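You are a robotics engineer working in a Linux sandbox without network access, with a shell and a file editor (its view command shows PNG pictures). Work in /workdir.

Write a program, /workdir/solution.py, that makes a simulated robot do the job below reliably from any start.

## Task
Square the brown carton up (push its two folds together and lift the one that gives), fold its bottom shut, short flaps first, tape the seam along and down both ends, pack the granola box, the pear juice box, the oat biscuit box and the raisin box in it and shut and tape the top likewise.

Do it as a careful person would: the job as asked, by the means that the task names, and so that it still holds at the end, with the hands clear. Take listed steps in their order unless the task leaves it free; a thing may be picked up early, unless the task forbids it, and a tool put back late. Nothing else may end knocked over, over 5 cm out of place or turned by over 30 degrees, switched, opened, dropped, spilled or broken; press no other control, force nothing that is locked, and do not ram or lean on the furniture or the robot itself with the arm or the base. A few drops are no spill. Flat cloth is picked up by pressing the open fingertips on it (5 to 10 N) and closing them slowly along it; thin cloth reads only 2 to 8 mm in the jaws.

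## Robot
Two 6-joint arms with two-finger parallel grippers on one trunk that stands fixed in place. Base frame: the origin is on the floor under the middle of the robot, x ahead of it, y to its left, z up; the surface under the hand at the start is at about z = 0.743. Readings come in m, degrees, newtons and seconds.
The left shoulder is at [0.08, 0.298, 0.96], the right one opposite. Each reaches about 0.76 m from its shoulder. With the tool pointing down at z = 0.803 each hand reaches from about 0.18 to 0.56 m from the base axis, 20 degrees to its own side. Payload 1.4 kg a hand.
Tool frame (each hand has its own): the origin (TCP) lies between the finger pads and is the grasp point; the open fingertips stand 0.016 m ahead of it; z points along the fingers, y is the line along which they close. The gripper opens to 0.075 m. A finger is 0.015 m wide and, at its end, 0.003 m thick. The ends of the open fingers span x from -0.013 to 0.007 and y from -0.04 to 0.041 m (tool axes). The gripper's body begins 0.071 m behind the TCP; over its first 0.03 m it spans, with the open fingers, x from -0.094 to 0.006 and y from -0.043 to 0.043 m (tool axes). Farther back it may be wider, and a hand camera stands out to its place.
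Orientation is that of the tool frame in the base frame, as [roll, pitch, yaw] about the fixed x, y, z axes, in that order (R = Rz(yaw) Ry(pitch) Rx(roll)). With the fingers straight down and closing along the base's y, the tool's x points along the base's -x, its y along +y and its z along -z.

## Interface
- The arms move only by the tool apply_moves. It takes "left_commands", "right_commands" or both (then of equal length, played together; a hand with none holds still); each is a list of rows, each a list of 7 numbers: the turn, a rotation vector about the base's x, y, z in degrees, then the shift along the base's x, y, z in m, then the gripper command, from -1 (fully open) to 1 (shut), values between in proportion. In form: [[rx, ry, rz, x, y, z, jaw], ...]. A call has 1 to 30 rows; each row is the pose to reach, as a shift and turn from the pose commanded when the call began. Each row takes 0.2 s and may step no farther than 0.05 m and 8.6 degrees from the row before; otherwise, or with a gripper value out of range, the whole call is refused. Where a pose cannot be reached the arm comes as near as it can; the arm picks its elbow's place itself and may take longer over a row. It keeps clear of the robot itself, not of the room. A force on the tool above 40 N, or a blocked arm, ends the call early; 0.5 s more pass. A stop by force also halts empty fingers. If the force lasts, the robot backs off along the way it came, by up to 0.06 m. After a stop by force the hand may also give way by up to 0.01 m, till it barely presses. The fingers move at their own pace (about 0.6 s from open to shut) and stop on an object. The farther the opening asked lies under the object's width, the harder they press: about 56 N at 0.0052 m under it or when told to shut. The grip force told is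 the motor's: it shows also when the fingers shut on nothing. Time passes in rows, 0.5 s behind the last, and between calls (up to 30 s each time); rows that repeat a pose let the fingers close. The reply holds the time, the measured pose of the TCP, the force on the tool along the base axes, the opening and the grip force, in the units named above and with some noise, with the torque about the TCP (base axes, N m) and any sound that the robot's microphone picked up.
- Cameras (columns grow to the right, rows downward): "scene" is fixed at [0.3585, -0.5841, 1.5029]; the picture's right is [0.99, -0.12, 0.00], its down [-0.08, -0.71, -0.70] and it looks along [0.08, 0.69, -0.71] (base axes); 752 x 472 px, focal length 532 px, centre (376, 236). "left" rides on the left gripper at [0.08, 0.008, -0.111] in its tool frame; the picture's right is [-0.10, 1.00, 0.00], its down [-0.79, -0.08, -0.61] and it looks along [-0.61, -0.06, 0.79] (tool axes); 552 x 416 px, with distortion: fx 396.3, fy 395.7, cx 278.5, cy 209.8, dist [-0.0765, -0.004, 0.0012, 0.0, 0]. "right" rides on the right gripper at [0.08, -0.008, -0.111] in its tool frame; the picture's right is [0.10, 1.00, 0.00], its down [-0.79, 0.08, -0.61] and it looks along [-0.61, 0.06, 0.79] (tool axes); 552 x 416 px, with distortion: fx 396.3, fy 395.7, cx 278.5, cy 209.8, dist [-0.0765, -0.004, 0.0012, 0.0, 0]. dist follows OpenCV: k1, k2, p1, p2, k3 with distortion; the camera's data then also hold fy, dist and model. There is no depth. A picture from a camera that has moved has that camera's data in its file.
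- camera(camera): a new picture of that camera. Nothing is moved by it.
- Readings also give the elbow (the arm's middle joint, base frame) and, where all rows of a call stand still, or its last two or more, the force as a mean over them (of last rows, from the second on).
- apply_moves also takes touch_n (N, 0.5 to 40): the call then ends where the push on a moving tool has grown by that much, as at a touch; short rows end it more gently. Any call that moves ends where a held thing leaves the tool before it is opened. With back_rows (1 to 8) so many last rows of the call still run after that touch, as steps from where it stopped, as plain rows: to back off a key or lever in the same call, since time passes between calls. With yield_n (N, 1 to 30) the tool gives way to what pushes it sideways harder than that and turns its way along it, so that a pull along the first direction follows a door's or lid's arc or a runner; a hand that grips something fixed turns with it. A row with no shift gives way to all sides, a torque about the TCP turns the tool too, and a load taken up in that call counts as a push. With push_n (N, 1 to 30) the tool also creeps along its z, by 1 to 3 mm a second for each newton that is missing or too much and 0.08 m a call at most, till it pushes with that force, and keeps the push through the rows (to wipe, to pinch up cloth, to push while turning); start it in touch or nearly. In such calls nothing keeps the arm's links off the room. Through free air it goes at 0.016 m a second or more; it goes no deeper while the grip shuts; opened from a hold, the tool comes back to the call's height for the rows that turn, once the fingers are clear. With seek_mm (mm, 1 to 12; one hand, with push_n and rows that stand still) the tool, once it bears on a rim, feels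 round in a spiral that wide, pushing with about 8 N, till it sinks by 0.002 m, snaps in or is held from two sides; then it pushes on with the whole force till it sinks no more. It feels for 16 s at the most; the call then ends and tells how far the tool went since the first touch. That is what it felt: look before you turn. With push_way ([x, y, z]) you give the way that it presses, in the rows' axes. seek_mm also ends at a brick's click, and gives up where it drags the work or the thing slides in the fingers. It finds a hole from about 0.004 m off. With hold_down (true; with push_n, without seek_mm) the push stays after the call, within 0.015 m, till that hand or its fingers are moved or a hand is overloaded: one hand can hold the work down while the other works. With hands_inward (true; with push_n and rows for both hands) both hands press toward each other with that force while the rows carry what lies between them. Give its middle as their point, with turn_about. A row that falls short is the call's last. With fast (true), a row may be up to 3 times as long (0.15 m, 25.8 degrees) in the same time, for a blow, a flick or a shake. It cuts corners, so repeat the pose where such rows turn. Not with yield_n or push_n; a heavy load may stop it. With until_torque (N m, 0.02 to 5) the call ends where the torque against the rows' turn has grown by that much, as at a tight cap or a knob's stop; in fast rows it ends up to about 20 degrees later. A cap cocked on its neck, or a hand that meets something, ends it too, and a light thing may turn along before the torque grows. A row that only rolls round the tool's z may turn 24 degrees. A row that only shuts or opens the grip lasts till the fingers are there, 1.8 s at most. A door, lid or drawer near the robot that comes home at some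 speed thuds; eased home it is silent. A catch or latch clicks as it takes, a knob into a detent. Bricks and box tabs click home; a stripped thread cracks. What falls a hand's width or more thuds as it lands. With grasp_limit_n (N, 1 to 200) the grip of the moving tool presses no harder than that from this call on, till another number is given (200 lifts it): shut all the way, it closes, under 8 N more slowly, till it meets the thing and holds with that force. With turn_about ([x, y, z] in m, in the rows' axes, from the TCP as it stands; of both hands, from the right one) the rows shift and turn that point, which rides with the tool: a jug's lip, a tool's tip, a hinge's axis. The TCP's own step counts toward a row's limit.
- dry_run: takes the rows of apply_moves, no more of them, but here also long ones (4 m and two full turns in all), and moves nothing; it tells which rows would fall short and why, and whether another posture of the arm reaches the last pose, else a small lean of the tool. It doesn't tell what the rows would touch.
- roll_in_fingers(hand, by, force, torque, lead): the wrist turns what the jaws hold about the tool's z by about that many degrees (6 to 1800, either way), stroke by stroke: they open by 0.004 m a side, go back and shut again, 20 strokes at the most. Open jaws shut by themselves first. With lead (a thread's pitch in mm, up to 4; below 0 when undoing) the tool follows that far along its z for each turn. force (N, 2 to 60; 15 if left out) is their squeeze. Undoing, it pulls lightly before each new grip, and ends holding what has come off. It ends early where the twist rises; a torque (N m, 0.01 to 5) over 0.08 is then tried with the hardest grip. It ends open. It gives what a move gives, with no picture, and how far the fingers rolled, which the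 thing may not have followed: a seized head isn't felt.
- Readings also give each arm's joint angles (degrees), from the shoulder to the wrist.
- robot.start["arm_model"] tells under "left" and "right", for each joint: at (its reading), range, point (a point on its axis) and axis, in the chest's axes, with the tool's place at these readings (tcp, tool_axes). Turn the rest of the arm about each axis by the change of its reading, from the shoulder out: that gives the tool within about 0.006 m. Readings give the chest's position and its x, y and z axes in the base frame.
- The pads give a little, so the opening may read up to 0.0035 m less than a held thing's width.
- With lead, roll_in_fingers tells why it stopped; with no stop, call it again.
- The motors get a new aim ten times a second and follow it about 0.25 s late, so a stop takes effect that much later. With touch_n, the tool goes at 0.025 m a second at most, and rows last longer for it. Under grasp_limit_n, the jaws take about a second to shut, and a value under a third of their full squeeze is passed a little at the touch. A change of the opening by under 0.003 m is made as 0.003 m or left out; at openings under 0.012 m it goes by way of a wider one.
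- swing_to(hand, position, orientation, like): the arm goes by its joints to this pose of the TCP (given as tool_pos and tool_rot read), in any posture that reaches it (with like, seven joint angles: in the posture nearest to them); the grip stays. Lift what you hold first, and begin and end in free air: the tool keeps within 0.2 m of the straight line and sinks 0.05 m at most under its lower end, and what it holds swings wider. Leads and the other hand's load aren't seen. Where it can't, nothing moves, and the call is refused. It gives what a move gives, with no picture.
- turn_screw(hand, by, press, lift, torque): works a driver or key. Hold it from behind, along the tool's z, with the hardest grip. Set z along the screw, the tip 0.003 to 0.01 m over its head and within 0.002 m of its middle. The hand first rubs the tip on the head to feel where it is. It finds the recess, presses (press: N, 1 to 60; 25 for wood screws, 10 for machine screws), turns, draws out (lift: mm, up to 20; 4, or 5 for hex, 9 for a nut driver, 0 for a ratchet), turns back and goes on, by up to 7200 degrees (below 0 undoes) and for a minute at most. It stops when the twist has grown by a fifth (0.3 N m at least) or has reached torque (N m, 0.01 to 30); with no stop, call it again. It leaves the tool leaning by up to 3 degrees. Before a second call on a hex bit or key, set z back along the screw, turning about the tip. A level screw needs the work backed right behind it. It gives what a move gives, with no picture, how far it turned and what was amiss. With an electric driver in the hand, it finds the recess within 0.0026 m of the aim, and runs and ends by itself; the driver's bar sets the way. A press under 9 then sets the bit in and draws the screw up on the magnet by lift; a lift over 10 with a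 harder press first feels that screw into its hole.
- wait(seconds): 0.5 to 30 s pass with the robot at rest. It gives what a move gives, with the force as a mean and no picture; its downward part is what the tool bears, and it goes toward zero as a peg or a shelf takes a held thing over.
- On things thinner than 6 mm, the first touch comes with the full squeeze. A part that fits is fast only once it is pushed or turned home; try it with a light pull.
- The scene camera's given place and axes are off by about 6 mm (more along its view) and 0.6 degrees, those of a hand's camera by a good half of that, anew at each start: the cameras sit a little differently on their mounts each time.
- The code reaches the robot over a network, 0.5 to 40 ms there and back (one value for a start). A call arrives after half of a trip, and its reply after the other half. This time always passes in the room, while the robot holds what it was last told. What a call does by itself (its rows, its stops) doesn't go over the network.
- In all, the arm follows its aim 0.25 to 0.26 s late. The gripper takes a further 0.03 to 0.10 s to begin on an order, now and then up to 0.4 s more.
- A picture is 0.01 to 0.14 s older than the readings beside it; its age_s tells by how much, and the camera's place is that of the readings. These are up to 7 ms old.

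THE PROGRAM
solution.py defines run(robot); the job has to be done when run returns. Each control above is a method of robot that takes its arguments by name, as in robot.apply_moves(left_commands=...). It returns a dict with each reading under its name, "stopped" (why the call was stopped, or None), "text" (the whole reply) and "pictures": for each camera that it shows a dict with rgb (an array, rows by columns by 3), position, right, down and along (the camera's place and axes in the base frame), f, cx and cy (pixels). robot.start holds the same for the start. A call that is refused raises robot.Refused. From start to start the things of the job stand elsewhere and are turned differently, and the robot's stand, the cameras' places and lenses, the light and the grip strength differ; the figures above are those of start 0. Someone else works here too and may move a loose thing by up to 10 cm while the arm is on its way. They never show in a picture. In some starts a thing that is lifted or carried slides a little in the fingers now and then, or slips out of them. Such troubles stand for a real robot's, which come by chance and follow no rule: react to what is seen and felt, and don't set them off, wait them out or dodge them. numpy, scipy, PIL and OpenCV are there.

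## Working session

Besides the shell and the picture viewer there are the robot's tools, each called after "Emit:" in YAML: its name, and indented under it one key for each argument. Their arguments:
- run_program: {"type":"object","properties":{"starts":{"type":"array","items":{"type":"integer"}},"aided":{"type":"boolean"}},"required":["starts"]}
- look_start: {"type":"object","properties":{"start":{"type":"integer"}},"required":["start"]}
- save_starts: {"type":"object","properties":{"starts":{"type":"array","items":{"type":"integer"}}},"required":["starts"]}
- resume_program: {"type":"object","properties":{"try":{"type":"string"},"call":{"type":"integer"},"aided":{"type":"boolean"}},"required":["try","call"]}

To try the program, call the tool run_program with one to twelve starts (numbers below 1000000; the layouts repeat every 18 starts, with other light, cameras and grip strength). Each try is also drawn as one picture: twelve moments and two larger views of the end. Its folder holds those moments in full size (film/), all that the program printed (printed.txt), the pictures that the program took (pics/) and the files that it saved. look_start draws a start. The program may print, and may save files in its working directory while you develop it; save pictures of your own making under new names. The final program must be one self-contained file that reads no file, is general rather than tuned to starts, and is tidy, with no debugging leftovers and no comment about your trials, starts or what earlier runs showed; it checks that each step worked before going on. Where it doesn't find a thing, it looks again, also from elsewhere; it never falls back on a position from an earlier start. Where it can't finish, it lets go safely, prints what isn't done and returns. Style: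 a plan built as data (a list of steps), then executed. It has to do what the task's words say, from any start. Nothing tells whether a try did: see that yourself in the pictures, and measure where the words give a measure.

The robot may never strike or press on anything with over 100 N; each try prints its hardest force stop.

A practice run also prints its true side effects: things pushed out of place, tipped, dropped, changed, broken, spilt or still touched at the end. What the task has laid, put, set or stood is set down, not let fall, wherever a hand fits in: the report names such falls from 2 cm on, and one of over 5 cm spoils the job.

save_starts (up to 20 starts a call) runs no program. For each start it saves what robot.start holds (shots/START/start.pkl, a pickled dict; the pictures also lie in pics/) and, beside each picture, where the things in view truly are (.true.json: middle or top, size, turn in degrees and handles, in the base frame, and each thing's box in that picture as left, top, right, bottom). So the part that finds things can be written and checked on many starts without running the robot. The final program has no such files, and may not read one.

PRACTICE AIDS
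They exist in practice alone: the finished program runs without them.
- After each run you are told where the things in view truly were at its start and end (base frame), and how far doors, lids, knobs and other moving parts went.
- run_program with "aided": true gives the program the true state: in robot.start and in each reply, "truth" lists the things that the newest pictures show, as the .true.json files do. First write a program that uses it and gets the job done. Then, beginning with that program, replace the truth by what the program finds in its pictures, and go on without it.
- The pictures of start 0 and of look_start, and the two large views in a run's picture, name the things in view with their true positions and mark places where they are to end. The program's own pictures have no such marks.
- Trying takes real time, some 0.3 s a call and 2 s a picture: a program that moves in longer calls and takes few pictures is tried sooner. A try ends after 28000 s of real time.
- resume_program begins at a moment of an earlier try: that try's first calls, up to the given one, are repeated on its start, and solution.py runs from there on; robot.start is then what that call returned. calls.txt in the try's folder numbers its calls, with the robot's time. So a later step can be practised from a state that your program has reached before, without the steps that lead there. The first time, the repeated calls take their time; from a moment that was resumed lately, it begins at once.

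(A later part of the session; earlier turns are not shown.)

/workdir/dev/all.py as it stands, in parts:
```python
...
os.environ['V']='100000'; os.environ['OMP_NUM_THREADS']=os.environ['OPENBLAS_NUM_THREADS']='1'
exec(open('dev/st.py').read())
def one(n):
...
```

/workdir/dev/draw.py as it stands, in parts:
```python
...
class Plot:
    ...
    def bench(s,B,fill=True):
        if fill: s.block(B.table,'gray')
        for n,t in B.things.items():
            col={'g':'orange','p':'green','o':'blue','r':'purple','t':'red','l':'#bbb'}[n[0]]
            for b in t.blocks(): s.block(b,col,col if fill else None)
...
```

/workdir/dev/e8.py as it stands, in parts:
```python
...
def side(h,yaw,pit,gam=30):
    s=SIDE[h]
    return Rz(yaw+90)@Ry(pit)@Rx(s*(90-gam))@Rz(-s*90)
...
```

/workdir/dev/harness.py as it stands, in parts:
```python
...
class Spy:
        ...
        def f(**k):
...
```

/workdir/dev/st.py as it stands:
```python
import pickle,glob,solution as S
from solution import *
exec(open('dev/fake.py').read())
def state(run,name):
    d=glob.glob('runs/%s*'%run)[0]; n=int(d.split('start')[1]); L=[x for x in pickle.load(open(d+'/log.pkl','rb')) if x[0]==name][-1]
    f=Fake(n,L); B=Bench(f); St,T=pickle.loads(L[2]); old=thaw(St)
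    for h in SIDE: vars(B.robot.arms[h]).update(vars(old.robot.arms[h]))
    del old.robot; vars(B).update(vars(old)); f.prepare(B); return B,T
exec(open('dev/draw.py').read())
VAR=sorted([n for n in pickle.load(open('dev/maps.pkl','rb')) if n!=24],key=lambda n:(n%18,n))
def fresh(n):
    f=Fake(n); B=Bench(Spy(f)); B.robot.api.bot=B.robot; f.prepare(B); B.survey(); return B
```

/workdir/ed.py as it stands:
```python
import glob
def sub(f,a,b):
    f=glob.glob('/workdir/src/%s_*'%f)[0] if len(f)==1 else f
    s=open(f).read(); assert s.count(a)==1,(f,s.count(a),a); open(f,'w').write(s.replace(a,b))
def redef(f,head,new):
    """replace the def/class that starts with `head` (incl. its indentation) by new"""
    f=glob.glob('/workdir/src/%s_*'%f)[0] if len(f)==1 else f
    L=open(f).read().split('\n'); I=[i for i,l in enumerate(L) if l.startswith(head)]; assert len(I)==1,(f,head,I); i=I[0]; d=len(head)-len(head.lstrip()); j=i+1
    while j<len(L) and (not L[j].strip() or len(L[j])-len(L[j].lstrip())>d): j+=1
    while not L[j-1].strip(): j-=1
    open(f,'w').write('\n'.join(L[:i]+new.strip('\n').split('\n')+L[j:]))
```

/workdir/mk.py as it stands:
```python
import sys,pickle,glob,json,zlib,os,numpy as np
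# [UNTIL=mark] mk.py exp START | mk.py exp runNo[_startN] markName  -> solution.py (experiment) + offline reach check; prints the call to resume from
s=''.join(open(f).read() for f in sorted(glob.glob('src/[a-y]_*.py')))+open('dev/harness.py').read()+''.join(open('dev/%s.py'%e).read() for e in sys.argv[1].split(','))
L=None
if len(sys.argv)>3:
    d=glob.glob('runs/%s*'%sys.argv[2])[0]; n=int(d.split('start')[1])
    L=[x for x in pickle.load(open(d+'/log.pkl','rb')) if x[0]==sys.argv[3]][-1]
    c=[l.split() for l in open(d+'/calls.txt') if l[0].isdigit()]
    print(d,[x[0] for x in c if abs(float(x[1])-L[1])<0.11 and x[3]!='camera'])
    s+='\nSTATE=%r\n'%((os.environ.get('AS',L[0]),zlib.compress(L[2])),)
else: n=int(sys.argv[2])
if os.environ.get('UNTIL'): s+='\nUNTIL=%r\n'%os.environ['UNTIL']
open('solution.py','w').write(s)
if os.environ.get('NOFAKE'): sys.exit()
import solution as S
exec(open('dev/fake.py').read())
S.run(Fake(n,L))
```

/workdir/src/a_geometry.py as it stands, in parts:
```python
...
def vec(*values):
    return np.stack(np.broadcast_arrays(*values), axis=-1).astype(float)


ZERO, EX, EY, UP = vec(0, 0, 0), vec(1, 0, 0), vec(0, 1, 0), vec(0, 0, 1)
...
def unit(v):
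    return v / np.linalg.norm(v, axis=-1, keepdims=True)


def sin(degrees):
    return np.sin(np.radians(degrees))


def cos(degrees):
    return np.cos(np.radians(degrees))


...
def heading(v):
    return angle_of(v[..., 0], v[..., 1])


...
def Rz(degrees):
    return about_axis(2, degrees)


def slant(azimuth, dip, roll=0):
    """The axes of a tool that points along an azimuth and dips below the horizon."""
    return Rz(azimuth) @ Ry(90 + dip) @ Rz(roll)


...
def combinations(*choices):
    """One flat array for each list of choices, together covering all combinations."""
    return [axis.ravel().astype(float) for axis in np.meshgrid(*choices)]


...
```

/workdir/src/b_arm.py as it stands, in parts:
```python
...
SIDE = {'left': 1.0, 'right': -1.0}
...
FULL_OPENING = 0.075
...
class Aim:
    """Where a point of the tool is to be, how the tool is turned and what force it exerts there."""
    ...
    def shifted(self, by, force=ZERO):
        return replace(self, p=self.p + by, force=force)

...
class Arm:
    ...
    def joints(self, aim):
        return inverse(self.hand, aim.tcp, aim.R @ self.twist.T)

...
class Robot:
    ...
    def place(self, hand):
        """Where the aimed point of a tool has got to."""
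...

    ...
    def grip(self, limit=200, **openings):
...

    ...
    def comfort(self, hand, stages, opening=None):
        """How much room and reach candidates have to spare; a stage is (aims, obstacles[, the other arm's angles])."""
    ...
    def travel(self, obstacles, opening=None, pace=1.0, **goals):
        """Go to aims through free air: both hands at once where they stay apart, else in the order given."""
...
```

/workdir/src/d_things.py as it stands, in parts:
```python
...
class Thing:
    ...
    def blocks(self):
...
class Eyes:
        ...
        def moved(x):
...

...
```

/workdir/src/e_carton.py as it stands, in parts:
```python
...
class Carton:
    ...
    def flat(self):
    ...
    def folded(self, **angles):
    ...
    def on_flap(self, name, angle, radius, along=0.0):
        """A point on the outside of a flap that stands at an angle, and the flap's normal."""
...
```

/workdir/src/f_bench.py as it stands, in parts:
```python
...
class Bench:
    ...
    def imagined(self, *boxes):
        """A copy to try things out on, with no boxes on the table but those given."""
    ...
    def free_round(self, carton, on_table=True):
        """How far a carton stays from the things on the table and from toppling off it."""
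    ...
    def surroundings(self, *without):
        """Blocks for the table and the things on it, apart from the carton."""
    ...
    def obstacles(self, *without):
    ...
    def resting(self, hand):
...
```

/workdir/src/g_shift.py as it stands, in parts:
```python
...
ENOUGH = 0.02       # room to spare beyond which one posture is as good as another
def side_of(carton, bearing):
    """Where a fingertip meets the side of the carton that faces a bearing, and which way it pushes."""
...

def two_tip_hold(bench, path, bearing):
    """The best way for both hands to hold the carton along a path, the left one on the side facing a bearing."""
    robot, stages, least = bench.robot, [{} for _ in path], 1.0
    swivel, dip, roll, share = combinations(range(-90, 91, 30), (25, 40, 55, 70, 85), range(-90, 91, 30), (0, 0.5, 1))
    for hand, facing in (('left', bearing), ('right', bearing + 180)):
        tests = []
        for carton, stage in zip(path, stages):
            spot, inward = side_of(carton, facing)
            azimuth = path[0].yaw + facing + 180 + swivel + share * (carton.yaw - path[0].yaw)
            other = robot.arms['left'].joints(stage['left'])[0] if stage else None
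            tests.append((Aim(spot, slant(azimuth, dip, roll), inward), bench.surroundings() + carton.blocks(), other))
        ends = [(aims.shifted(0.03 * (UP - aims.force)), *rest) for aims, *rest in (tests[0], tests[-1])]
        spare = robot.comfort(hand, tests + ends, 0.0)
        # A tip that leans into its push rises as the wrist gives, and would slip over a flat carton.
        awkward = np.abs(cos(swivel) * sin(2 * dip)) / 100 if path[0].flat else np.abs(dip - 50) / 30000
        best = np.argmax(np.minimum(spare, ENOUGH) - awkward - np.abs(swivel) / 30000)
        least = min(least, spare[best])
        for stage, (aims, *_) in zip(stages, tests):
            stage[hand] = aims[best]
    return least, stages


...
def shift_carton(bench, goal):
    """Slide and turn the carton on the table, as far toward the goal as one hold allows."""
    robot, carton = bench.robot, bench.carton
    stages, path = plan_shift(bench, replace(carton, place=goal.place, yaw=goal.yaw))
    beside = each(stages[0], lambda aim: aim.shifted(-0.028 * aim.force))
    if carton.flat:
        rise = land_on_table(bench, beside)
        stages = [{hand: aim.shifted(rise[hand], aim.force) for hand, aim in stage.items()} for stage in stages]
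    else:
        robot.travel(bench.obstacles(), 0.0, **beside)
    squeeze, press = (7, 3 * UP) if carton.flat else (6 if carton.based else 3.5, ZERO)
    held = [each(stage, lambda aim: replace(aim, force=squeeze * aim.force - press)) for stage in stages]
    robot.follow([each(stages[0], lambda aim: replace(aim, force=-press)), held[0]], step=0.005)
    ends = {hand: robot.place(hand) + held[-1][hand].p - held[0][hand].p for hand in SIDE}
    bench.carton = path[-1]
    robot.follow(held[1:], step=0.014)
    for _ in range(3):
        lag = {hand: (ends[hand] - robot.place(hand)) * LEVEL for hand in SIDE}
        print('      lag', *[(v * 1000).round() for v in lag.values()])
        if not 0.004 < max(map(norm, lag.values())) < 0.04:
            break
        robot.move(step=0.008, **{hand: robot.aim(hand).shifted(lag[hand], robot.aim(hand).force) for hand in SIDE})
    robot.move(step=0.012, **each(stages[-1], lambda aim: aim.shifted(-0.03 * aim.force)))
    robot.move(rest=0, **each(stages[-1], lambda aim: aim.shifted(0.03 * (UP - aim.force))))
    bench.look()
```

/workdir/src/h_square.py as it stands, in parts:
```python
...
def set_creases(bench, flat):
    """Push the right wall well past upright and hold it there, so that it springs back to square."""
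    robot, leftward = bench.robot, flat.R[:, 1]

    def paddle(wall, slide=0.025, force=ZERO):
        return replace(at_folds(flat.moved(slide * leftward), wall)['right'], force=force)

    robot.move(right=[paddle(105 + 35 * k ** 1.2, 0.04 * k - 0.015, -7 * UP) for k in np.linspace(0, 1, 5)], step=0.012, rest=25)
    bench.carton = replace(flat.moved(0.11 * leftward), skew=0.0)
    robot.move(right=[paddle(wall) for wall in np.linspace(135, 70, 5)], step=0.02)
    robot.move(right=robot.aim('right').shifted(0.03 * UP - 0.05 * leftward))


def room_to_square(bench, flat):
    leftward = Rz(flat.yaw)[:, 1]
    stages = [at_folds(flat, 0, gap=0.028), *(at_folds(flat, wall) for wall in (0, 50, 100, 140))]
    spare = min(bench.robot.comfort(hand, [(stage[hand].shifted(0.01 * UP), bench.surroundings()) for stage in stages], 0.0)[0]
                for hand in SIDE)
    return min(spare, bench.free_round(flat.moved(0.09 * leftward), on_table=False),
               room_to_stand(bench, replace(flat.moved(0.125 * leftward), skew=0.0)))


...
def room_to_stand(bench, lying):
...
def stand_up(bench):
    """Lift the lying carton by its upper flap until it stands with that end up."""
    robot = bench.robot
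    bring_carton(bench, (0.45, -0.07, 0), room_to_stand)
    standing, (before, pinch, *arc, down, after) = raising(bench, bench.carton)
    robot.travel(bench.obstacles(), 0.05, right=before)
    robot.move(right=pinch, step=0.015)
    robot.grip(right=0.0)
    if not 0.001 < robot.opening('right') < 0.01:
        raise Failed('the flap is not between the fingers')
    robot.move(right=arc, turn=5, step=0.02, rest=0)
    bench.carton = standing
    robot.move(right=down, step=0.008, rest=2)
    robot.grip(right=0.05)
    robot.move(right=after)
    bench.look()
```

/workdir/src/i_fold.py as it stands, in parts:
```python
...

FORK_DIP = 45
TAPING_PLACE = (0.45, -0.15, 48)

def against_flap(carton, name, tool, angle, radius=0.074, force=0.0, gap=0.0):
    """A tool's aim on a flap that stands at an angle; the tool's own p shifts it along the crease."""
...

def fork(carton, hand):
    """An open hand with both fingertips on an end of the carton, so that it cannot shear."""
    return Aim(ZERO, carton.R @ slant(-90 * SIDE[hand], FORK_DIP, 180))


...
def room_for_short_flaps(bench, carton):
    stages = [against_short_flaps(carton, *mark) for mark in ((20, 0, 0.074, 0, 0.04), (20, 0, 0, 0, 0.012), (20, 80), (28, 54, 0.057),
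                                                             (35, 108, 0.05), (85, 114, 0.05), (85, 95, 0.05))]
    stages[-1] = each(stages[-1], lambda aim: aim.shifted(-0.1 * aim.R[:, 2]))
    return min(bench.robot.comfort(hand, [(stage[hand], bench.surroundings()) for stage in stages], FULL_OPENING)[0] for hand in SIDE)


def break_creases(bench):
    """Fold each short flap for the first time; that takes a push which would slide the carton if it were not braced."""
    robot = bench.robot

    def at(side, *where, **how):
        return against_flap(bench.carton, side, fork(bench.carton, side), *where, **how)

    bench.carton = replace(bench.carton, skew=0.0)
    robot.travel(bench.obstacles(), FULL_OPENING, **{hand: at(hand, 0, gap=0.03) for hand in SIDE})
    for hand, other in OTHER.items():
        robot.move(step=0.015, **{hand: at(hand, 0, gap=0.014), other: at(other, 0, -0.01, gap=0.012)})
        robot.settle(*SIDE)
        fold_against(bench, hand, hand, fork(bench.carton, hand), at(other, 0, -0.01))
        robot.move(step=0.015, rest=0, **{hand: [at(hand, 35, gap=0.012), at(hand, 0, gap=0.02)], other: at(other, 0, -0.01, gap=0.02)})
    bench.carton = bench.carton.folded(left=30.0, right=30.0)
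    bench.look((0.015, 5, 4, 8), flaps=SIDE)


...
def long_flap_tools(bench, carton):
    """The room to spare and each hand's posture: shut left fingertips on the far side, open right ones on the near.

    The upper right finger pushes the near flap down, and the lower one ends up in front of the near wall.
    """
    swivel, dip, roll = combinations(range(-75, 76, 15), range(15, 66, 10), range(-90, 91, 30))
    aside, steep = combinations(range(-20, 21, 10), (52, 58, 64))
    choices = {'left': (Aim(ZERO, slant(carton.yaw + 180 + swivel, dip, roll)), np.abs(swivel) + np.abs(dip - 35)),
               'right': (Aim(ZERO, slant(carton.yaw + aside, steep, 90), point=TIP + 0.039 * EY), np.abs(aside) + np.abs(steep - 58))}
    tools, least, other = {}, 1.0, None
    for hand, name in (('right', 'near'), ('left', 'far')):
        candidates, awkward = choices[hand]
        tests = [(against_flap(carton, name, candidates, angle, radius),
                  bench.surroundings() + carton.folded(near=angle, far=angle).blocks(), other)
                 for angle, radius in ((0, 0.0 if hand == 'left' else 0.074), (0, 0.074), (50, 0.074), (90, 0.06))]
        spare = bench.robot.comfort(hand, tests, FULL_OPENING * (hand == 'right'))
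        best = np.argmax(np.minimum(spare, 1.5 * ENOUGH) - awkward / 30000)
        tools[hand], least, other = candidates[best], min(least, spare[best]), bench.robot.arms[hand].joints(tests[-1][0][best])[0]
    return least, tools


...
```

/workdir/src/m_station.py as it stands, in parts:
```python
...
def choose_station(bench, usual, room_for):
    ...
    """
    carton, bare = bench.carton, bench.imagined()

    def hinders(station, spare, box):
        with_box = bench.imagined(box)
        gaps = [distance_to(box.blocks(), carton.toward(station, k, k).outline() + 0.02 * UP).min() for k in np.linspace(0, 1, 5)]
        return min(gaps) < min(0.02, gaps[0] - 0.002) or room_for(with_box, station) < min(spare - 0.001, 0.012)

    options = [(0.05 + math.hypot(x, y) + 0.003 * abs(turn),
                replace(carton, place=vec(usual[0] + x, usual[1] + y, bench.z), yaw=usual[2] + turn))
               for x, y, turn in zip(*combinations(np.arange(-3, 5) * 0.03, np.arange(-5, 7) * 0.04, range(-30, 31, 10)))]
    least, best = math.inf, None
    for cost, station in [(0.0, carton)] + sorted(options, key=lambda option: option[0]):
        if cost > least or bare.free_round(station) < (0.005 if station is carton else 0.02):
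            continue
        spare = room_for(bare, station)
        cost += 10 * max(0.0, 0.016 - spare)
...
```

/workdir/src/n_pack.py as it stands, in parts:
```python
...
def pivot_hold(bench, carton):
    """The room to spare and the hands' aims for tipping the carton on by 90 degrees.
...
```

```bash
cd /workdir
cat src/j_handle.py src/l_boxes.py
```

```text
# ---------------------------------------------------------------- picking things up and putting them down

@dataclass
class Grasp:
    """The tool's pose in the frame of the thing that it holds."""
    p: np.ndarray
    R: np.ndarray

    def __getitem__(self, index):
        return Grasp(self.p[index], self.R[index])

    def on(self, place, yaw):
        return Aim(place + turned(Rz(yaw), self.p), Rz(yaw) @ self.R, point=ZERO)

    def in_tool(self, point):
        return (point - self.p) @ self.R


def jaws_for(name):
    """How wide the jaws read on a thing, how far they open for it and how hard they may press."""
    if name == GUN:
        return HANDLE_SIZE[1], 0.06, 200
    return SIZE[name][1] - 0.003, FULL_OPENING, 12


def load_of(name, grasp):
    """A held thing's weight, its centre of mass and the balls that cover it, in the tool frame."""
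    if name == GUN:
        balls = [(ROLL, 0.06, 0.015), (ROLLER + vec(-0.016, 0.01, 0), 0.034, 0.04),
                 (HANDLE - 0.04 * EX, 0.025, 0.02), (HANDLE + 0.01 * EX, 0.025, 0.02)]
        weight, middle = 3.5, vec(0.02, 0, ROLL[2])
    else:
        length, width, height = SIZE[name]
        balls = [(vec(x * (length - height), y * (width - height), height) / 2, height / 2 + 0.002, 0.025)
                 for x in (-1, 0, 1) for y in (-1, 1)]
        weight, middle = 0.8, height / 2 * UP
    return weight, grasp.in_tool(middle), [(*grasp.in_tool(centre), radius, leeway) for centre, radius, leeway in balls]


def lifted(aim):
    return aim.shifted(0.055 * UP - 0.01 * aim.R[..., 2])


def ease_of(bench, hand, thing, grasp):
    """The room to spare for taking a thing with a grasp, or for putting it down."""
    aim, obstacles = grasp.on(thing.place, thing.yaw), bench.obstacles(thing.name)
    return bench.robot.comfort(hand, [(aim, obstacles), (lifted(aim), obstacles)], jaws_for(thing.name)[1])


def confirm(bench, hand, name):
    """A closer look at a thing that a hand is about to touch."""
    thing, seen = bench.things[name], bench.find(name, hand)
    if norm(seen.place - thing.place) > 0.02 or abs(seen.yaw - thing.yaw) > 10:
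        raise Failed(f'the {name} has been moved')
    return seen


def sits_in_jaws(bench, hand, name):
    return abs(bench.robot.opening(hand) - jaws_for(name)[0]) < 0.005


def let_go(bench, name, opening=None):
    hand, _ = bench.held.pop(name)
    bench.robot.arms[hand].carry()
    bench.robot.grip(**{hand: opening or jaws_for(name)[1]})


def pick_up(bench, hand, name, grasp):
    """Look at a thing closely, take it with a grasp and lift it off the table."""
    robot, thing = bench.robot, bench.things[name]
    _, opening, squeeze = jaws_for(name)
    hover = hover_over(bench, hand, grasp.on(thing.place, thing.yaw))
    robot.travel(bench.obstacles(), opening, **{OTHER[hand]: bench.resting(OTHER[hand]), hand: hover})
    thing = confirm(bench, hand, name)
    aim = grasp.on(thing.place, thing.yaw)
    robot.travel(bench.obstacles(name), **{hand: lifted(aim)})
    robot.settle(hand)
    robot.move(step=0.012, **{hand: aim})
    robot.grip(squeeze, **{hand: 0.0})
    if not sits_in_jaws(bench, hand, name):
        robot.grip(**{hand: opening})
        raise Failed(f'the {name} does not sit in the jaws')
    robot.arms[hand].carry(*load_of(name, grasp))
    bench.held[name] = hand, grasp
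    robot.move(step=0.02, **{hand: lifted(aim)})


def hover_over(bench, hand, aim):
    """A pose near a grasp from which the hand's camera sees what is to be grasped."""
    rise, back, lean = combinations((0.07, 0.1, 0.13), (0, 0.03, 0.06, 0.09), range(-30, 31, 10))
    aims = Aim(aim.p + rise[:, None] * UP + back[:, None] * unit(aim.R[:, 0] * LEVEL), aim.R @ Ry(lean), point=ZERO)
    sight = unit(aim.p - aims.p - aims.R @ CAMERA)
    off_centre = norm(sight - aims.R @ vec(-0.5, 0, 0.866))
    spare = bench.robot.comfort(hand, [(aims, bench.obstacles())], FULL_OPENING)
    return aims[np.argmax(np.minimum(spare, ENOUGH) - 0.03 * off_centre - 0.1 * np.abs(rise - 0.1))]


def put_down(bench, hand, grasp, goal):
    """Set the held thing down as `goal` and let it go."""
    robot, aim = bench.robot, grasp.on(goal.place, goal.yaw)
    robot.travel(bench.obstacles(goal.name), pace=0.7, **{hand: lifted(aim)})
    robot.settle(hand)
    robot.move(step=0.008, rest=2, **{hand: aim.shifted(-0.002 * UP)})
    bench.things[goal.name] = goal
    let_go(bench, goal.name)
    robot.move(**{hand: lifted(aim)})


# ---------------------------------------------------------------- moving the boxes on the table

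BOX_LEAN, BOX_OFFSET = combinations((0, 10, 20, 25, 30, 35, 40, 45), (-0.015, 0, 0.015))


def box_grasps(name):
    """Grasps across a box's width, the fingers leaning toward its x."""
    return Grasp(vec(BOX_OFFSET, 0, max(SIZE[name][2] - 0.008, 0.021)), Ry(180 - BOX_LEAN))


def both_ways(box):
    return [box, replace(box, yaw=box.yaw + 180)]


def ease_of_grasps(bench, box):
    return ease_of(bench, 'left', box, box_grasps(box.name))


def free_spots(bench, box, x, y, yaw):
    """How far a box would stay from all other things and from the table's edge at each of many poses."""
    along, across = combinations(np.linspace(-0.5, 0.5, 5), (-0.5, 0, 0.5))
    points = vec(x, y, bench.z + 0.01)[:, None] + turned(Rz(yaw)[..., None, :, :], vec(along, across, 0) * SIZE[box.name])
    others = bench.surroundings(box.name)[1:] + [bench.carton.footprint()]
    return np.minimum(distance_to(others, points), 3 * bench.from_edge(points)).min(axis=-1)


def drag_box(bench, box):
    """Draw a box to where the left hand can grasp it, with the fingertips of either hand on its top."""
    robot, homeward = bench.robot, heading(ARM_BASE['left'] - box.place)
    dip, roll, swivel = combinations((30, 40, 50, 60), (-70, -35, 0, 35, 70), (-20, 0, 20))
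    options = []
    for length, aside in zip(*combinations((0.04, 0.08, 0.12, 0.16, 0.2, 0.25), range(-80, 81, 20))):
        shift = length * direction(homeward + aside)
        x, y, _ = (box.place + np.linspace(0, 1, 8)[:, None] * shift).T
        gaps = free_spots(bench, box, x, y, box.yaw)
        if gaps.min() < min(0.01, gaps[0] - 0.002):
            continue
        goal = replace(box, place=box.place + shift)
        merit = min(max(ease_of_grasps(bench, way).max() for way in both_ways(goal)), ENOUGH) - length / 100
        for hand in SIDE:
            outward = unit((box.place - ARM_BASE[hand]) * LEVEL)
            top = box.at(SIZE[box.name] * (UP - 0.2 * outward @ Rz(box.yaw)))
            aims = Aim(top, slant(heading(outward) + swivel, dip, roll))
            spare = robot.comfort(hand, [(aims.shifted(by), bench.obstacles(box.name)) for by in (0.04 * UP, ZERO, shift / 2, shift)], 0.0)
            best = np.argmax(np.minimum(spare, ENOUGH) + (dip - np.abs(roll) / 5 - np.abs(swivel)) / 10000)
            if spare[best] > 0.004:
                options.append((merit + min(spare[best], ENOUGH) + dip[best] / 10000, hand, aims[best], shift))
    if not options:
        raise Failed(f'the {box.name} is out of reach')
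    _, hand, aim, shift = max(options, key=lambda option: option[0])
    robot.travel(bench.obstacles(), 0.0, **{OTHER[hand]: bench.resting(OTHER[hand]), hand: aim.shifted(0.04 * UP)})
    aim = aim.shifted(confirm(bench, hand, box.name).place - box.place)
    robot.settle(hand)
    robot.move(step=0.008, **{hand: [aim.shifted(0.004 * UP), aim.shifted(-0.002 * UP, -3 * UP)]})
    robot.move(step=0.012, **{hand: aim.shifted(shift - 0.002 * UP, unit(shift) - 3 * UP)})
    robot.move(**{hand: aim.shifted(shift + 0.04 * UP)})
    bench.things[box.name] = replace(box, place=box.place + shift)
    bench.find(box.name, hand)


def move_box(bench, name, suits):
    """Lay a box down clear of the carton and within easy reach of the left hand, where suits(box) holds."""
    for _ in range(3):
        box = bench.things[name]
        ease = [ease_of_grasps(bench, way) for way in both_ways(box)]
        if np.max(ease) > 0.004:
            break
        drag_box(bench, box)
        if suits(bench.things[name]):
            return
    else:
        raise Failed(f'the {name} cannot be grasped')
    x, y, aside = combinations(np.arange(0.2, 0.72, 0.025), np.arange(-0.15, 0.7, 0.025), range(-60, 91, 30))
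    reach = vec(x, y, 0) - ARM_BASE['left'] * LEVEL
    gaps = free_spots(bench, box, x, y, heading(reach) + aside)
    merit = (3 * np.minimum(gaps, 0.05) + np.minimum(y, 0.27) - np.maximum(np.abs(norm(reach) - 0.42), 0.08)
             - np.abs(aside) / 2000 - 0.1 * norm(vec(x, y, bench.z) - box.place))
    for i in [i for i in np.argsort(-merit) if gaps[i] > 0.02][:300]:
        goal = Thing(name, vec(x[i], y[i], bench.z), heading(reach[i]) + aside[i])
        spare = np.minimum(ease, ease_of_grasps(bench, goal) - 0.005)
        if spare.max() > 0.004 and suits(goal):
            way, best = np.unravel_index(np.argmax(np.minimum(spare, ENOUGH) - np.abs(BOX_OFFSET) / 5 - BOX_LEAN / 30000), spare.shape)
            bench.things[name] = both_ways(box)[way]
            pick_up(bench, 'left', name, box_grasps(name)[best])
            put_down(bench, 'left', box_grasps(name)[best], goal)
            return
    raise Failed(f'there is no place for the {name}')
```

```bash
cd /workdir && cat src/k_tape.py src/n_pack.py
```

```text
# ---------------------------------------------------------------- taping

GUN_LEAN = vec(10, 0, -12, 22, 34)
CARRYING = Grasp(vec(-0.08 + 0 * GUN_LEAN, HANDLE[1], 0.025), Ry(180 - GUN_LEAN))
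TAPING = Grasp(vec(-0.06, HANDLE[1], 0.025), Ry(170) @ Rz(180))     # the only one with which the roller gets round
HANGING = np.array([[0, 0, -1], [0, -1, 0], [-1, 0, 0]])            # the gun's axes over a seam that runs along y
TAPE_DOWN = 0.059                                                   # how far the roller goes down each end


def roller_at(carton, along, down, bearing, lean, force=0.0, gap=0.0):
    """The aim for the roller on the seam; it lies off the carton by `bearing` from straight up."""
    normal = carton.R @ vec(0, sin(bearing), cos(bearing))
    spot = carton.at(0, along * (LENGTH + CARD) / 2, (HEIGHT + CARD) / 2 - down) + (ROLLER_RADIUS + gap) * normal
    return Aim(spot, carton.R @ Rx(lean) @ HANGING @ TAPING.R, -force * normal, TAPING.in_tool(ROLLER))


# The roller's way as (along, down, bearing, lean, force). It eases off round the edges, where it would shoot ahead.
UP_THE_END = [(-1, TAPE_DOWN, -90, 32, 5.5), (-1, 0.035, -90, 32, 5.5), (-1, 0.007, -90, 32, 5.5), (-1, 0.003, -90, 32, 1)]
FIRST_HALF = [(-0.9, 0, 0, 30, 0.5), (-0.9, 0, 0, 30, 3), (-0.88, 0, 0, 28, 7),
              (-0.7, 0, 0, 16, 7), (-0.4, 0, 0, 0, 7), (-0.1, 0, 0, 0, 7)]
SECOND_HALF = [(0.2, 0, 0, 0, 7), (0.5, 0, 0, -10, 7), (0.75, 0, 0, -28, 7), (0.93, 0, 0, -42, 7), (0.98, 0, 0, -48, 1)]
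DOWN_THE_END = [(1.04, 0.008, 90, -52, 0), (1.02, 0.018, 90, -52, 0), (1, 0.018, 90, -52, 5.5),
                (1, 0.04, 90, -52, 5.5), (1, TAPE_DOWN, 90, -52, 5.5)]


class Roller:
    """Runs the roller along the carton: it gives way across the surface and keeps to its line along it."""

    def __init__(self, bench):
        self.bench, self.felt, self.trim = bench, ZERO, ZERO

    def reaches(self, mark):
        robot, carton = self.bench.robot, self.bench.carton
        aim, normal = roller_at(carton, *mark), carton.R @ Rx(-mark[2]) @ UP
        robot.move(step=0.007, turn=5, right=aim.shifted(self.felt + self.trim, aim.force))
        miss = robot.place('right') - aim.p - self.felt
        roller_report(self, mark, miss)
        if norm(miss) > 0.016:
            self.trim = ZERO
            return False
        if norm(aim.force) > 5:
            self.felt = self.felt + 0.6 * (miss @ normal) * normal
        self.trim = self.trim - 0.6 * miss
        self.trim = self.trim - (self.trim @ normal) * normal
        return True

    def run(self, marks):
        """Where the roller catches or slips, it is brought to the mark without pressure and pressed on again."""
        for mark in marks:
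            if not (self.reaches(mark) or self.reaches(mark[:4]) and self.reaches(mark)):
                raise Failed('the roller has left its line')


def seam_holds(bench, carton):
    """The room to spare for taping, and how the left hand holds the flaps down for each half of the seam."""
    robot, around = bench.imagined().robot, bench.surroundings(GUN)
    robot.arms['right'].carry(*load_of(GUN, TAPING))
    robot.arms['right'].opening = 0.0
    choices = [((0, 0.085), (-90, 55, 0), combinations((0, -15, 15, 30), (0, 10, -7), (0,)), FULL_OPENING,
                UP_THE_END[::3] + FIRST_HALF[1::2]),
               ((0.07, 0.05), (-150, 25, -70), combinations(range(-15, 61, 15), (0, 10, 20, -7), (0, 35, 70)), 0.0,
                SECOND_HALF[::2] + DOWN_THE_END[::4])]
    shut, least, holds = around + carton.shut().blocks(), 1.0, []
    for spot, posture, changes, opening, marks in choices:
        robot.arms['left'].opening = opening
        aims = Aim(carton.at(*spot, HEIGHT / 2 + CARD), carton.R @ slant(*(vec(*changes) + posture).T))
        way = [roller_at(carton, *mark) for mark in marks]
        spare = robot.comfort('left', [(aims, shut)] + [(aims, [], robot.arms['right'].joints(aim)[0]) for aim in way])
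        best = np.argmax(np.minimum(spare, ENOUGH) - norm(vec(*changes)) / 10000)
        least = min(least, spare[best], robot.comfort('right', [(aim, around) for aim in way])[0])
        holds.append(aims[best])
    return least, holds


def room_to_tape(bench, carton):
    return seam_holds(bench, carton)[0]


def move_gun(bench, goal):
    spare = np.minimum(*(ease_of(bench, 'right', gun, CARRYING) for gun in (bench.things[GUN], goal)))
    grasp = CARRYING[np.argmax(np.minimum(spare, ENOUGH) - np.abs(GUN_LEAN - 10) / 10000)]
    pick_up(bench, 'right', GUN, grasp)
    put_down(bench, 'right', grasp, goal)


def lay_gun_ready(bench):
    """Lay the gun where the right hand can take it for taping, out of the carton's way."""
    if ease_of(bench, 'right', bench.things[GUN], TAPING)[0] > 0.002:
        return
    x, y, yaw = combinations(np.arange(0.15, 0.6, 0.025), np.arange(-0.7, -0.25, 0.025), range(-10, 121, 10))
    guns, others = Thing(GUN, vec(x, y, bench.z), yaw), bench.surroundings(GUN)[1:] + [bench.carton.footprint()]
    parts = np.array([guns.place + turned(Rz(yaw), part) for part in (HANDLE - 0.02 * EX, ROLL, ROLLER)])
    spare = np.min([ease_of(bench, 'right', guns, grasp) for grasp in (TAPING, CARRYING[0])]
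                   + [*(distance_to(others, parts) - 0.06), *(bench.from_edge(parts) - 0.01)], axis=0)
    best = np.argmax(np.minimum(spare, 0.014) - 0.02 * np.hypot(x - 0.4, y + 0.52))
    if spare[best] < 0.003:
        raise Failed('there is no place for the tape gun')
    move_gun(bench, Thing(GUN, guns.place[best], yaw[best]))


def put_gun_back(bench):
    gun, home = bench.things[GUN], bench.gun_home
    if norm(gun.place - home.place) > 0.02 or abs(wrap(gun.yaw - home.yaw)) > 12:
        move_gun(bench, home)


def bare_places(carton, views):
    """Which places along the seam and down its ends show no tape; tape is much less blue than the card beside it."""
    ends = [(side, down, 90 * side) for side in (-1, 1) for down in (0.015, 0.027, 0.04)]
    along, down, bearing = np.transpose(ends + [(along, 0, 0) for along in np.linspace(-0.9, 0.9, 19)])
    normals = turned(carton.R, vec(0, sin(bearing), cos(bearing)))
    points = carton.at(vec(-0.04, -0.008, 0.008, 0.04)[:, None], along * (LENGTH + CARD) / 2, (HEIGHT + CARD) / 2 - down)
    contrast = np.zeros(len(along))
    for view in views:
        tones = sample(view.tones, view.project(points))[..., 1:].sum(axis=-1)
        seen = view.shows(points).all(axis=0) & (np.sum(unit(view.place - points[1]) * normals, axis=-1) > 0.15)
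        contrast = np.maximum(contrast, seen * (vec(-0.5, 0.5, 0.5, -0.5) @ tones))
    print('      contrast', *(contrast * 100).round().astype(int))
    return contrast < 0.12


def check_tape(bench):
    """Look at the seam from above and, where that leaves a doubt, at the ends from their sides."""
    views, _ = bench.look((0.01, 4, 0.5, 0.1), [bench.carton, bench.carton.folded(near=55.0, far=55.0)])
    carton = bench.carton
    for hand, side in reversed(SIDE.items()):
        if bare_places(carton, views).any():
            aim = bench.facing(hand, carton.at(0, side * LENGTH / 2, 0.04), side * carton.R[:, 1])
            bench.robot.travel(bench.obstacles(), **{hand: aim})
            views.append(bench.view(hand))
    if bare_places(carton, views).any():
        raise Failed('the seam is not taped all the way')


def tape_seam(bench):
    """Run the gun up the right end, along the seam and down the left end, while the left hand holds the flaps down."""
    bring_carton(bench, TAPING_PLACE, room_to_tape)
    lay_gun_ready(bench)
    robot, carton = bench.robot, bench.carton
    both, edge = seam_holds(bench, carton)[1]
    pick_up(bench, 'right', GUN, TAPING)
    robot.travel(bench.obstacles(GUN), pace=0.8, right=roller_at(carton, *UP_THE_END[0][:4], gap=0.04))
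    robot.settle('right')
    robot.travel(bench.obstacles(GUN), FULL_OPENING, left=both.shifted(0.08 * UP))
    robot.move(step=0.01, left=[both.shifted(0.025 * UP, -10 * UP), both.shifted(ZERO, -18 * UP)])
    bench.carton = carton.shut()
    peek(bench, 'left', 'scene')
    roller = Roller(bench)
    roller.run(UP_THE_END + FIRST_HALF)
    robot.move(left=both.shifted(0.04 * UP))
    robot.travel(bench.obstacles(GUN), 0.0, left=edge.shifted(0.035 * UP))
    robot.move(step=0.01, left=[edge.shifted(0.004 * UP), edge.shifted(ZERO, -15 * UP)])
    roller.run(SECOND_HALF + DOWN_THE_END)
    robot.move(step=0.012, right=roller_at(carton, *DOWN_THE_END[-1][:4], gap=0.035))
    robot.move(left=edge.shifted(0.04 * UP))
    robot.travel(bench.obstacles(GUN), FULL_OPENING, left=bench.lookout('left', carton.centre, 45))
    put_down(bench, 'right', TAPING, bench.things[GUN])
    check_tape(bench)


# ---------------------------------------------------------------- turning the carton over and packing it

def pivot_hold(bench, carton):
    """The room to spare and the hands' aims for tipping the carton on by 90 degrees.

    It hangs between two shut fingertips, off its middle so that its weight helps. Only nearly level fingers hold it.
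    """
    shares = np.linspace(0, 1, 9)
    path = [replace(carton, place=carton.place + 0.008 * sin(180 * k) * UP, tip=carton.tip + 90 * k) for k in shares]
    x, z = (0.066, 0.0) if carton.tip < -90 else (0.01, 0.042)
    cone, dip, roll = combinations(range(-20, 36, 5), (0, 8), range(-90, 31, 30))
    stages, least = [{} for _ in path], min(map(bench.free_round, (path[0], path[-1])))
    for hand, side in SIDE.items():
        aims = [Aim(c.at(x, side * (LENGTH + CARD) / 2, z),
                    slant(c.yaw - side * (90 - cone), dip, -side * (roll + min(60, 120 * k))), -side * c.R[:, 1])
                for c, k in zip(path, shares)]
        tests = aims[::2] + [aim.shifted(-0.03 * aim.force) for aim in (aims[0], aims[-1])]
        spare = bench.robot.comfort(hand, [(aim, bench.surroundings()) for aim in tests], 0.0)
        best = np.argmax(np.minimum(spare, ENOUGH) - (np.abs(cone) + dip) / 30000)
        least = min(least, spare[best])
        for stage, aim in zip(stages, aims):
            stage[hand] = aim[best]
    return least, stages


def turn_over(bench):
    """Turn the carton from its open end onto its taped bottom."""
    robot = bench.robot
    if not bench.carton.based:
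        bench.carton = Carton(bench.carton.place, bench.carton.yaw, tip=-180.0, skew=0.0, based=True)
    while bench.carton.tip < 0:
        bring_carton(bench, (0.44, -0.04, 0), lambda *case: pivot_hold(*case)[0])
        start, stages = bench.carton, pivot_hold(bench, bench.carton)[1]
        robot.travel(bench.obstacles(), 0.0, **each(stages[0], lambda aim: aim.shifted(-0.03 * aim.force)))
        robot.settle(*SIDE)
        held = [each(stage, lambda aim: replace(aim, force=9 * aim.force)) for stage in stages]
        robot.follow([stages[0], held[0]], step=0.005, rest=2)
        robot.follow(held[1:-1], step=0.015, turn=6, rest=0)
        bench.carton = replace(start, tip=start.tip + 90)
        robot.follow(held[-1:], step=0.005, rest=2)
        peek(bench, 'scene')
        robot.follow([stages[-1], each(stages[-1], lambda aim: aim.shifted(-0.03 * aim.force))], step=0.012)
        bench.look(guesses=[bench.carton, start])
        if bench.carton.tip == start.tip:
            raise Failed('the carton has not turned')


SLOTS = [(1, -1), (-1, -1), (1, 1), (-1, 1)]          # the corners of the carton's floor, in the order of filling
SWINGS = (0, -12, -24)                                # how the hand may lean across the carton as it comes in


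def in_slot(name, slot):
    """A box in a corner of the carton, in the carton's axes."""
    row, end = slot
    return Thing(name, vec(0.005 + 0.037 * row, end * (SIZE[name][0] / 2 + 0.011), 1.5 * CARD - HEIGHT / 2), 90 * end)


def on_table(carton, packed):
    return Thing(packed.name, carton.at(*packed.place), carton.yaw + packed.yaw)


def way_in(carton, box, grasp, swing):
    """Aims that lower a box down the middle of the carton and then bring it into its corner, tilted a little."""
    x, y, _ = box.place
    tilt, aims = 1 if x < 0 else -18, []
    for across, back, rise, lean in ((0, 0.012, HEIGHT + FLAP + 0.02, swing), (0, 0.01, 0.13, swing / 2 - 4),
                                     (0, 0.006, 0.06, -9), (x, 0.003, 0.05, tilt), (x, 0, 0.026 * abs(sin(tilt)), tilt)):
        R = carton.R @ Ry(lean) @ Rz(box.yaw)
        place = carton.at(across, y - np.sign(y) * back, box.place[2] + rise)
        aims.append(Aim(place + turned(R, grasp.p), R @ grasp.R, point=ZERO))
    return aims


def ease_of_packing(bench, carton, box):
    """The room to spare on the way in, for each swing and each grasp."""
    inside = carton.blocks(solid=False) + [replace(on_table(carton, other).blocks()[0], touchable=True)
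                                           for other in bench.packed.values()]
    return np.array([bench.robot.comfort('left', [(aim, inside) for aim in way_in(carton, box, box_grasps(box.name), swing)], 0.06)
                     for swing in SWINGS])


def room_to_pack(bench, carton):
    bench, spare = bench.imagined(), []
    for slot in SLOTS[len(bench.packed):]:
        box = in_slot(BOXES[0], slot)
        spare.append(ease_of_packing(bench, carton, box).max())
        bench.packed = {**bench.packed, slot: box}
        if spare[-1] < 0:
            break
    return 2 * min(spare)


def pack_a_box(bench):
    """Pack whichever box is the easiest to take."""
    robot = bench.robot
    bring_carton(bench, (0.41, -0.03, -40), room_to_pack)
    carton, slot = bench.carton, SLOTS[len(bench.packed)]
    inside = {box.name: ease_of_packing(bench, carton, in_slot(box.name, slot)) for box in bench.loose_boxes()}

    def best_grasp(*boxes):
        ways = [way for box in boxes for way in both_ways(box)]
        spare = np.array([np.minimum(ease_of_grasps(bench, way), inside[way.name]) for way in ways])
        awkward = (np.abs(SWINGS)[:, None] + np.abs(BOX_LEAN - 30) - 400 * BOX_OFFSET) / 30000
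        way, swing, grasp = np.unravel_index(np.argmax(spare - awkward), spare.shape)
        return (ways[way], box_grasps(ways[way].name)[grasp], SWINGS[swing]) if spare.max() > 0.003 else None

    if not best_grasp(*bench.loose_boxes()):
        move_box(bench, bench.loose_boxes()[0].name, best_grasp)
    box, grasp, swing = best_grasp(*bench.loose_boxes())
    bench.things[box.name] = box
    pick_up(bench, 'left', box.name, grasp)
    goal = in_slot(box.name, slot)
    way = way_in(carton, goal, grasp, swing)
    robot.travel(bench.surroundings(box.name) + carton.blocks(solid=False), pace=0.8, left=way[0])
    robot.settle('left')
    peek(bench, 'scene', 'left')
    robot.move(step=0.015, turn=4, left=way[1:-1])
    robot.settle('left')
    peek(bench, 'scene', 'left')
    robot.move(step=0.008, rest=2, left=way[-1])
    peek(bench, 'scene', 'left'); print('     ', box.name, grasp.p, to_rotvec(grasp.R), swing, (robot.place('left') - way[-1].p) @ carton.R * 1000)
    if norm(robot.place('left') - way[-1].p) > 0.018 or not sits_in_jaws(bench, 'left', box.name):
        raise Failed(f'the {box.name} does not reach the floor of the carton')
    bench.packed[box.name] = goal
    del bench.things[box.name]
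    let_go(bench, box.name, SIZE[box.name][1] + 0.009)
    robot.move(step=0.02, left=way[-2::-1])
    peek(bench, 'left'); packed_report(bench)
    bench.look()
```

```bash
cd /workdir && cat > /tmp/e1.py <<'EOF'
exec(open('ed.py').read())
sub('i','FORK_DIP = 45\n','')
redef('i','def fork','''def prod(carton, hand):
    """Shut fingertips that meet an end of the carton with their flat side."""
    return Aim(ZERO, carton.R @ slant(-85 * SIDE[hand], 45, -85 * SIDE[hand]))
''')
s=open('src/i_fold.py').read().replace('fork(','prod(').replace("robot.travel(bench.obstacles(), FULL_OPENING, **{hand: at(hand, 0, gap=0.03)","robot.travel(bench.obstacles(), 0.0, **{hand: at(hand, 0, gap=0.03)"); open('src/i_fold.py','w').write(s)
sub('i','''    return min(bench.robot.comfort(hand, [(stage[hand], bench.surroundings()) for stage in stages], FULL_OPENING)[0] for hand in SIDE)''',
'''    stages += [{hand: against_flap(carton, hand, prod(carton, hand), 0, radius, gap=0.02) for hand in SIDE} for radius in (-0.01, 0.074)]
    return min(bench.robot.comfort(hand, [(stage[hand], bench.surroundings()) for stage in stages], FULL_OPENING)[0] for hand in SIDE)''')
redef('g','def two_tip_hold','''def slips(aims):
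    """Which fingertips would meet the card with their narrow side, which does not grip."""
    return np.abs(aims.R[..., 0] @ unit(aims.force)) > 0.2


def two_tip_hold(bench, path, bearing):
    """The best way for both hands to hold the carton along a path, the left one on the side facing a bearing."""
    robot, stages, least = bench.robot, [{} for _ in path], 1.0
    swivel, dip, roll, share = combinations(range(-90, 91, 15), (25, 40, 55, 70, 85), (0, 180), (0, 0.5, 1))
    for hand, facing in (('left', bearing), ('right', bearing + 180)):
        tests = []
        for carton, stage in zip(path, stages):
            spot, inward = side_of(carton, facing)
            R = slant(path[0].yaw + facing + 180 + swivel + share * (carton.yaw - path[0].yaw), dip)
            other = robot.arms['left'].joints(stage['left'])[0] if stage else None
            tests.append((Aim(spot, R @ Rz(heading(inward @ R) + 90 + roll), inward), bench.surroundings() + carton.blocks(), other))
        ends = [(aims.shifted(0.03 * (UP - aims.force)), *rest) for aims, *rest in (tests[0], tests[-1])]
        spare = robot.comfort(hand, tests + ends, 0.0)
        # A tip that leans into its push rises as the wrist gives, and would slip over a flat carton.
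        awkward = np.abs(cos(swivel) * sin(2 * dip)) / 100 if path[0].flat else np.abs(dip - 45) / 30000
        best = np.argmax(np.minimum(spare, ENOUGH) - awkward - np.abs(swivel) / 30000)
        least = min(least, spare[best])
        for stage, (aims, *_) in zip(stages, tests):
            stage[hand] = aims[best]
    return least, stages
''')
sub('g','''    ends = {hand: robot.place(hand) + held[-1][hand].p - held[0][hand].p for hand in SIDE}
''','''    off, inward = {hand: robot.place(hand) - held[0][hand].p for hand in SIDE}, stages[0]['left'].force
    shoved = sum(off.values()) / 2 @ inward * inward
    ends = {hand: held[-1][hand].p + Rz(path[-1].yaw - carton.yaw) @ (off[hand] - shoved) for hand in SIDE}
''')
sub('g','< 0.04:','< 0.07:')
sub('h','robot.travel(bench.obstacles(), 0.05, right=before)',"robot.travel(bench.obstacles(), 0.05, left=bench.resting('left'), right=before)")
sub('h','flat.moved(0.11 * leftward), skew=0.0','flat.moved(0.15 * leftward), skew=0.0')
sub('h','''    return min(spare, bench.free_round(flat.moved(0.09 * leftward), on_table=False),
               room_to_stand(bench, replace(flat.moved(0.125 * leftward), skew=0.0)))''','''    tube = replace(flat.moved(0.15 * leftward), skew=0.0)
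    return min(spare, bench.free_round(flat.moved(0.09 * leftward), on_table=False), bench.free_round(tube),
               max(room_to_stand(bench, tube), 0.006))''')
sub('m','(0.05 + math.hypot','(0.08 + math.hypot')
sub('n','''for aim in tests], 0.0)
''','''for aim in tests], 0.0) - sum(map(slips, aims))
''')
EOF
python3 /tmp/e1.py; UNTIL=flip python3 mk.py p 075_start17 stand; cat > /tmp/m2.py <<'EOF'
exec(open('dev/st.py').read())
B,T=state('075_start17','square'); B=B.imagined(); B.things={}
for a in B.robot.arms.values(): a.twist=np.eye(3)
def table(f,c0,yaws,xs,ys):
    print('      '+' | '.join(' '.join('%3.0f'%(y*100) for y in ys) for _ in yaws), yaws)
    for x in xs: print('%.2f  '%x+' | '.join(' '.join('%3.0f'%max(-99,1000*f(B,replace(c0,place=vec(x,y,B.z),yaw=yaw))) for y in ys) for yaw in yaws))
xs=np.arange(.36,.53,.03); ys=np.arange(-.16,.09,.04)
st=replace(B.carton,tip=0.)
print([round(prod(st,'left').R[:,0]@st.on_flap('left',a,0)[1],2) for a in (0,20,40,60)])
print('shorts'); table(room_for_short_flaps,st,(-15,0,15),xs,ys)
print('pivot'); table(lambda b,c:pivot_hold(b,c)[0],replace(st,based=True,tip=-90.),(-15,0,15),xs,ys)
EOF
python3 /tmp/m2.py
```

```text
runs/075_start17 ['82']
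kinematics ok, cpu 15
[np.float64(-0.02), np.float64(-0.04), np.float64(-0.05), np.float64(-0.06)]
shorts
      -16 -12  -8  -4   0   4   8 | -16 -12  -8  -4   0   4   8 | -16 -12  -8  -4   0   4   8 (-15, 0, 15)
0.36   -3 -10 -10 -10 -10   1 -12 | -10  10  25  33  35  34  25 | -38 -25 -12   1 -11 -11 -11
0.39   19  19  19  13   2 -10 -23 |  -7   7  22  37  51  37  22 | -55 -37 -23 -10   2  13  19
0.42  -12   5   2  -5 -16 -29 -47 | -13   3  17  32  45  32  17 | -72 -66 -48 -29 -16  -6   2
0.45  -35 -26 -20 -29 -39 -47 -55 | -23  -5  10  24  37  24  10 | -68 -62 -55 -47 -38 -29 -20
0.48  -67 -58 -53 -50 -51 -55 -62 | -52 -21  -2  13  26  13  -2 | -84 -71 -62 -55 -51 -51 -53
0.51  -99 -91 -86 -83 -84 -88 -94 | -48 -41 -33  -9   8  -8 -33 | -99 -99 -95 -88 -85 -84 -86
pivot
      -16 -12  -8  -4   0   4   8 | -16 -12  -8  -4   0   4   8 | -16 -12  -8  -4   0   4   8 (-15, 0, 15)
0.36  -23 -12   1  12   9 -22 -42 | -34 -25  -6  12  13  12  -6 | -75 -59 -42 -22   9  12   1
0.39  -11  12  13  12  -3 -38 -62 | -34 -19   4  13  14  13   4 | -88 -81 -62 -38  -3  12  13
0.42    5  12  12  12 -13 -56 -77 | -45 -18  13  12  14  12  13 | -99 -94 -77 -56 -13  12  12
0.45   12  12  12  12  -9 -52 -79 | -62 -27  13  12  14  12  13 | -99 -93 -79 -52  -9  12  12
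0.48   12  13  12   7  -5 -53 -77 | -65 -36  12  12  15  12  12 | -99 -98 -77 -53  -5   7  12
0.51   12  10   7   7 -26 -61 -84 | -61 -23   8  12  15  12   8 | -99 -99 -84 -61 -26   7   7
```

```bash
cd /workdir && cat > /tmp/e1.py <<'EOF'
exec(open('ed.py').read())
redef('i','def prod','''def short_flap_tools(bench, carton):
    """The room to spare and each hand's posture for meeting an end of the carton with shut fingertips."""
    swivel, dip, roll = combinations((0, 8, 16, 24), (30, 40, 50, 60), range(60, 121, 10))
    tools, least = {}, 1.0
    for hand, side in SIDE.items():
        candidates = Aim(ZERO, carton.R @ slant((swivel - 90) * side, dip, -roll * side))
        tests = [(against_flap(carton, hand, candidates, angle, radius, 1, gap), bench.surroundings() + carton.folded(**{hand: angle}).blocks())
                 for angle, radius, gap in ((0, -0.01, 0.015), (0, 0.074, 0.02), (50, 0.074, 0))]
        spare = bench.robot.comfort(hand, tests, 0.0) - sum(slips(aims) for aims, _ in tests)
        best = np.argmax(np.minimum(spare, ENOUGH) - (swivel + np.abs(dip - 45) + np.abs(roll - 90)) / 30000)
        tools[hand], least = candidates[best], min(least, spare[best])
    return least, tools
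''')
sub('i','''    stages += [{hand: against_flap(carton, hand, prod(carton, hand), 0, radius, gap=0.02) for hand in SIDE} for radius in (-0.01, 0.074)]
    return min(bench.robot.comfort(hand, [(stage[hand], bench.surroundings()) for stage in stages], FULL_OPENING)[0] for hand in SIDE)''',
'''    spare = min(bench.robot.comfort(hand, [(stage[hand], bench.surroundings()) for stage in stages], FULL_OPENING)[0] for hand in SIDE)
    return spare if spare < 0 else min(spare, short_flap_tools(bench, carton)[0])''')
sub('i','''    robot = bench.robot

    def at(side, *where, **how):
        return against_flap(bench.carton, side, prod(bench.carton, side), *where, **how)
''','''    robot, tools = bench.robot, short_flap_tools(bench, bench.carton)[1]

    def at(side, *where, **how):
        return against_flap(bench.carton, side, tools[side], *where, **how)
''')
sub('i','prod(bench.carton, hand)','tools[hand]')
EOF
python3 /tmp/e1.py; UNTIL=flip python3 mk.py p 075_start17 stand; sed -i '/prod/d;/pivot/d' /tmp/m2.py; python3 /tmp/m2.py
```

```text
runs/075_start17 ['82']
kinematics ok, cpu 15
shorts
      -16 -12  -8  -4   0   4   8 | -16 -12  -8  -4   0   4   8 | -16 -12  -8  -4   0   4   8 (-15, 0, 15)
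0.36   -3 -10 -10 -10 -10  14   3 | -10  15  21  21  21  21  22 | -38 -20   3  14 -11 -11 -11
0.39   19  19  19  19  19  19   6 |   1  21  21  21  21  21  22 | -37 -18   6  19  19  19  19
0.42   22  22  22  22  19  18   7 |  10  21  21  21  21  22  22 | -38 -17   7  18  19  21  21
0.45   12  14  12  10   8   4  -3 |  18  21  20  21  21  22  20 | -41 -19  -4   4   8   9  12
0.48  -23 -20 -22 -18 -17 -22 -27 |  12  19  21  21  32  22  22 | -48 -23 -27 -22 -17 -18 -22
0.51  -57 -55 -54 -49 -45 -43  -4 |  -5   8  18  25  31  25  18 | -69 -32  -4 -44 -45 -51 -54
```

```bash
cd /workdir && NOFAKE=1 python3 mk.py p 075_start17 stand
```

```text
runs/075_start17 ['82']
```

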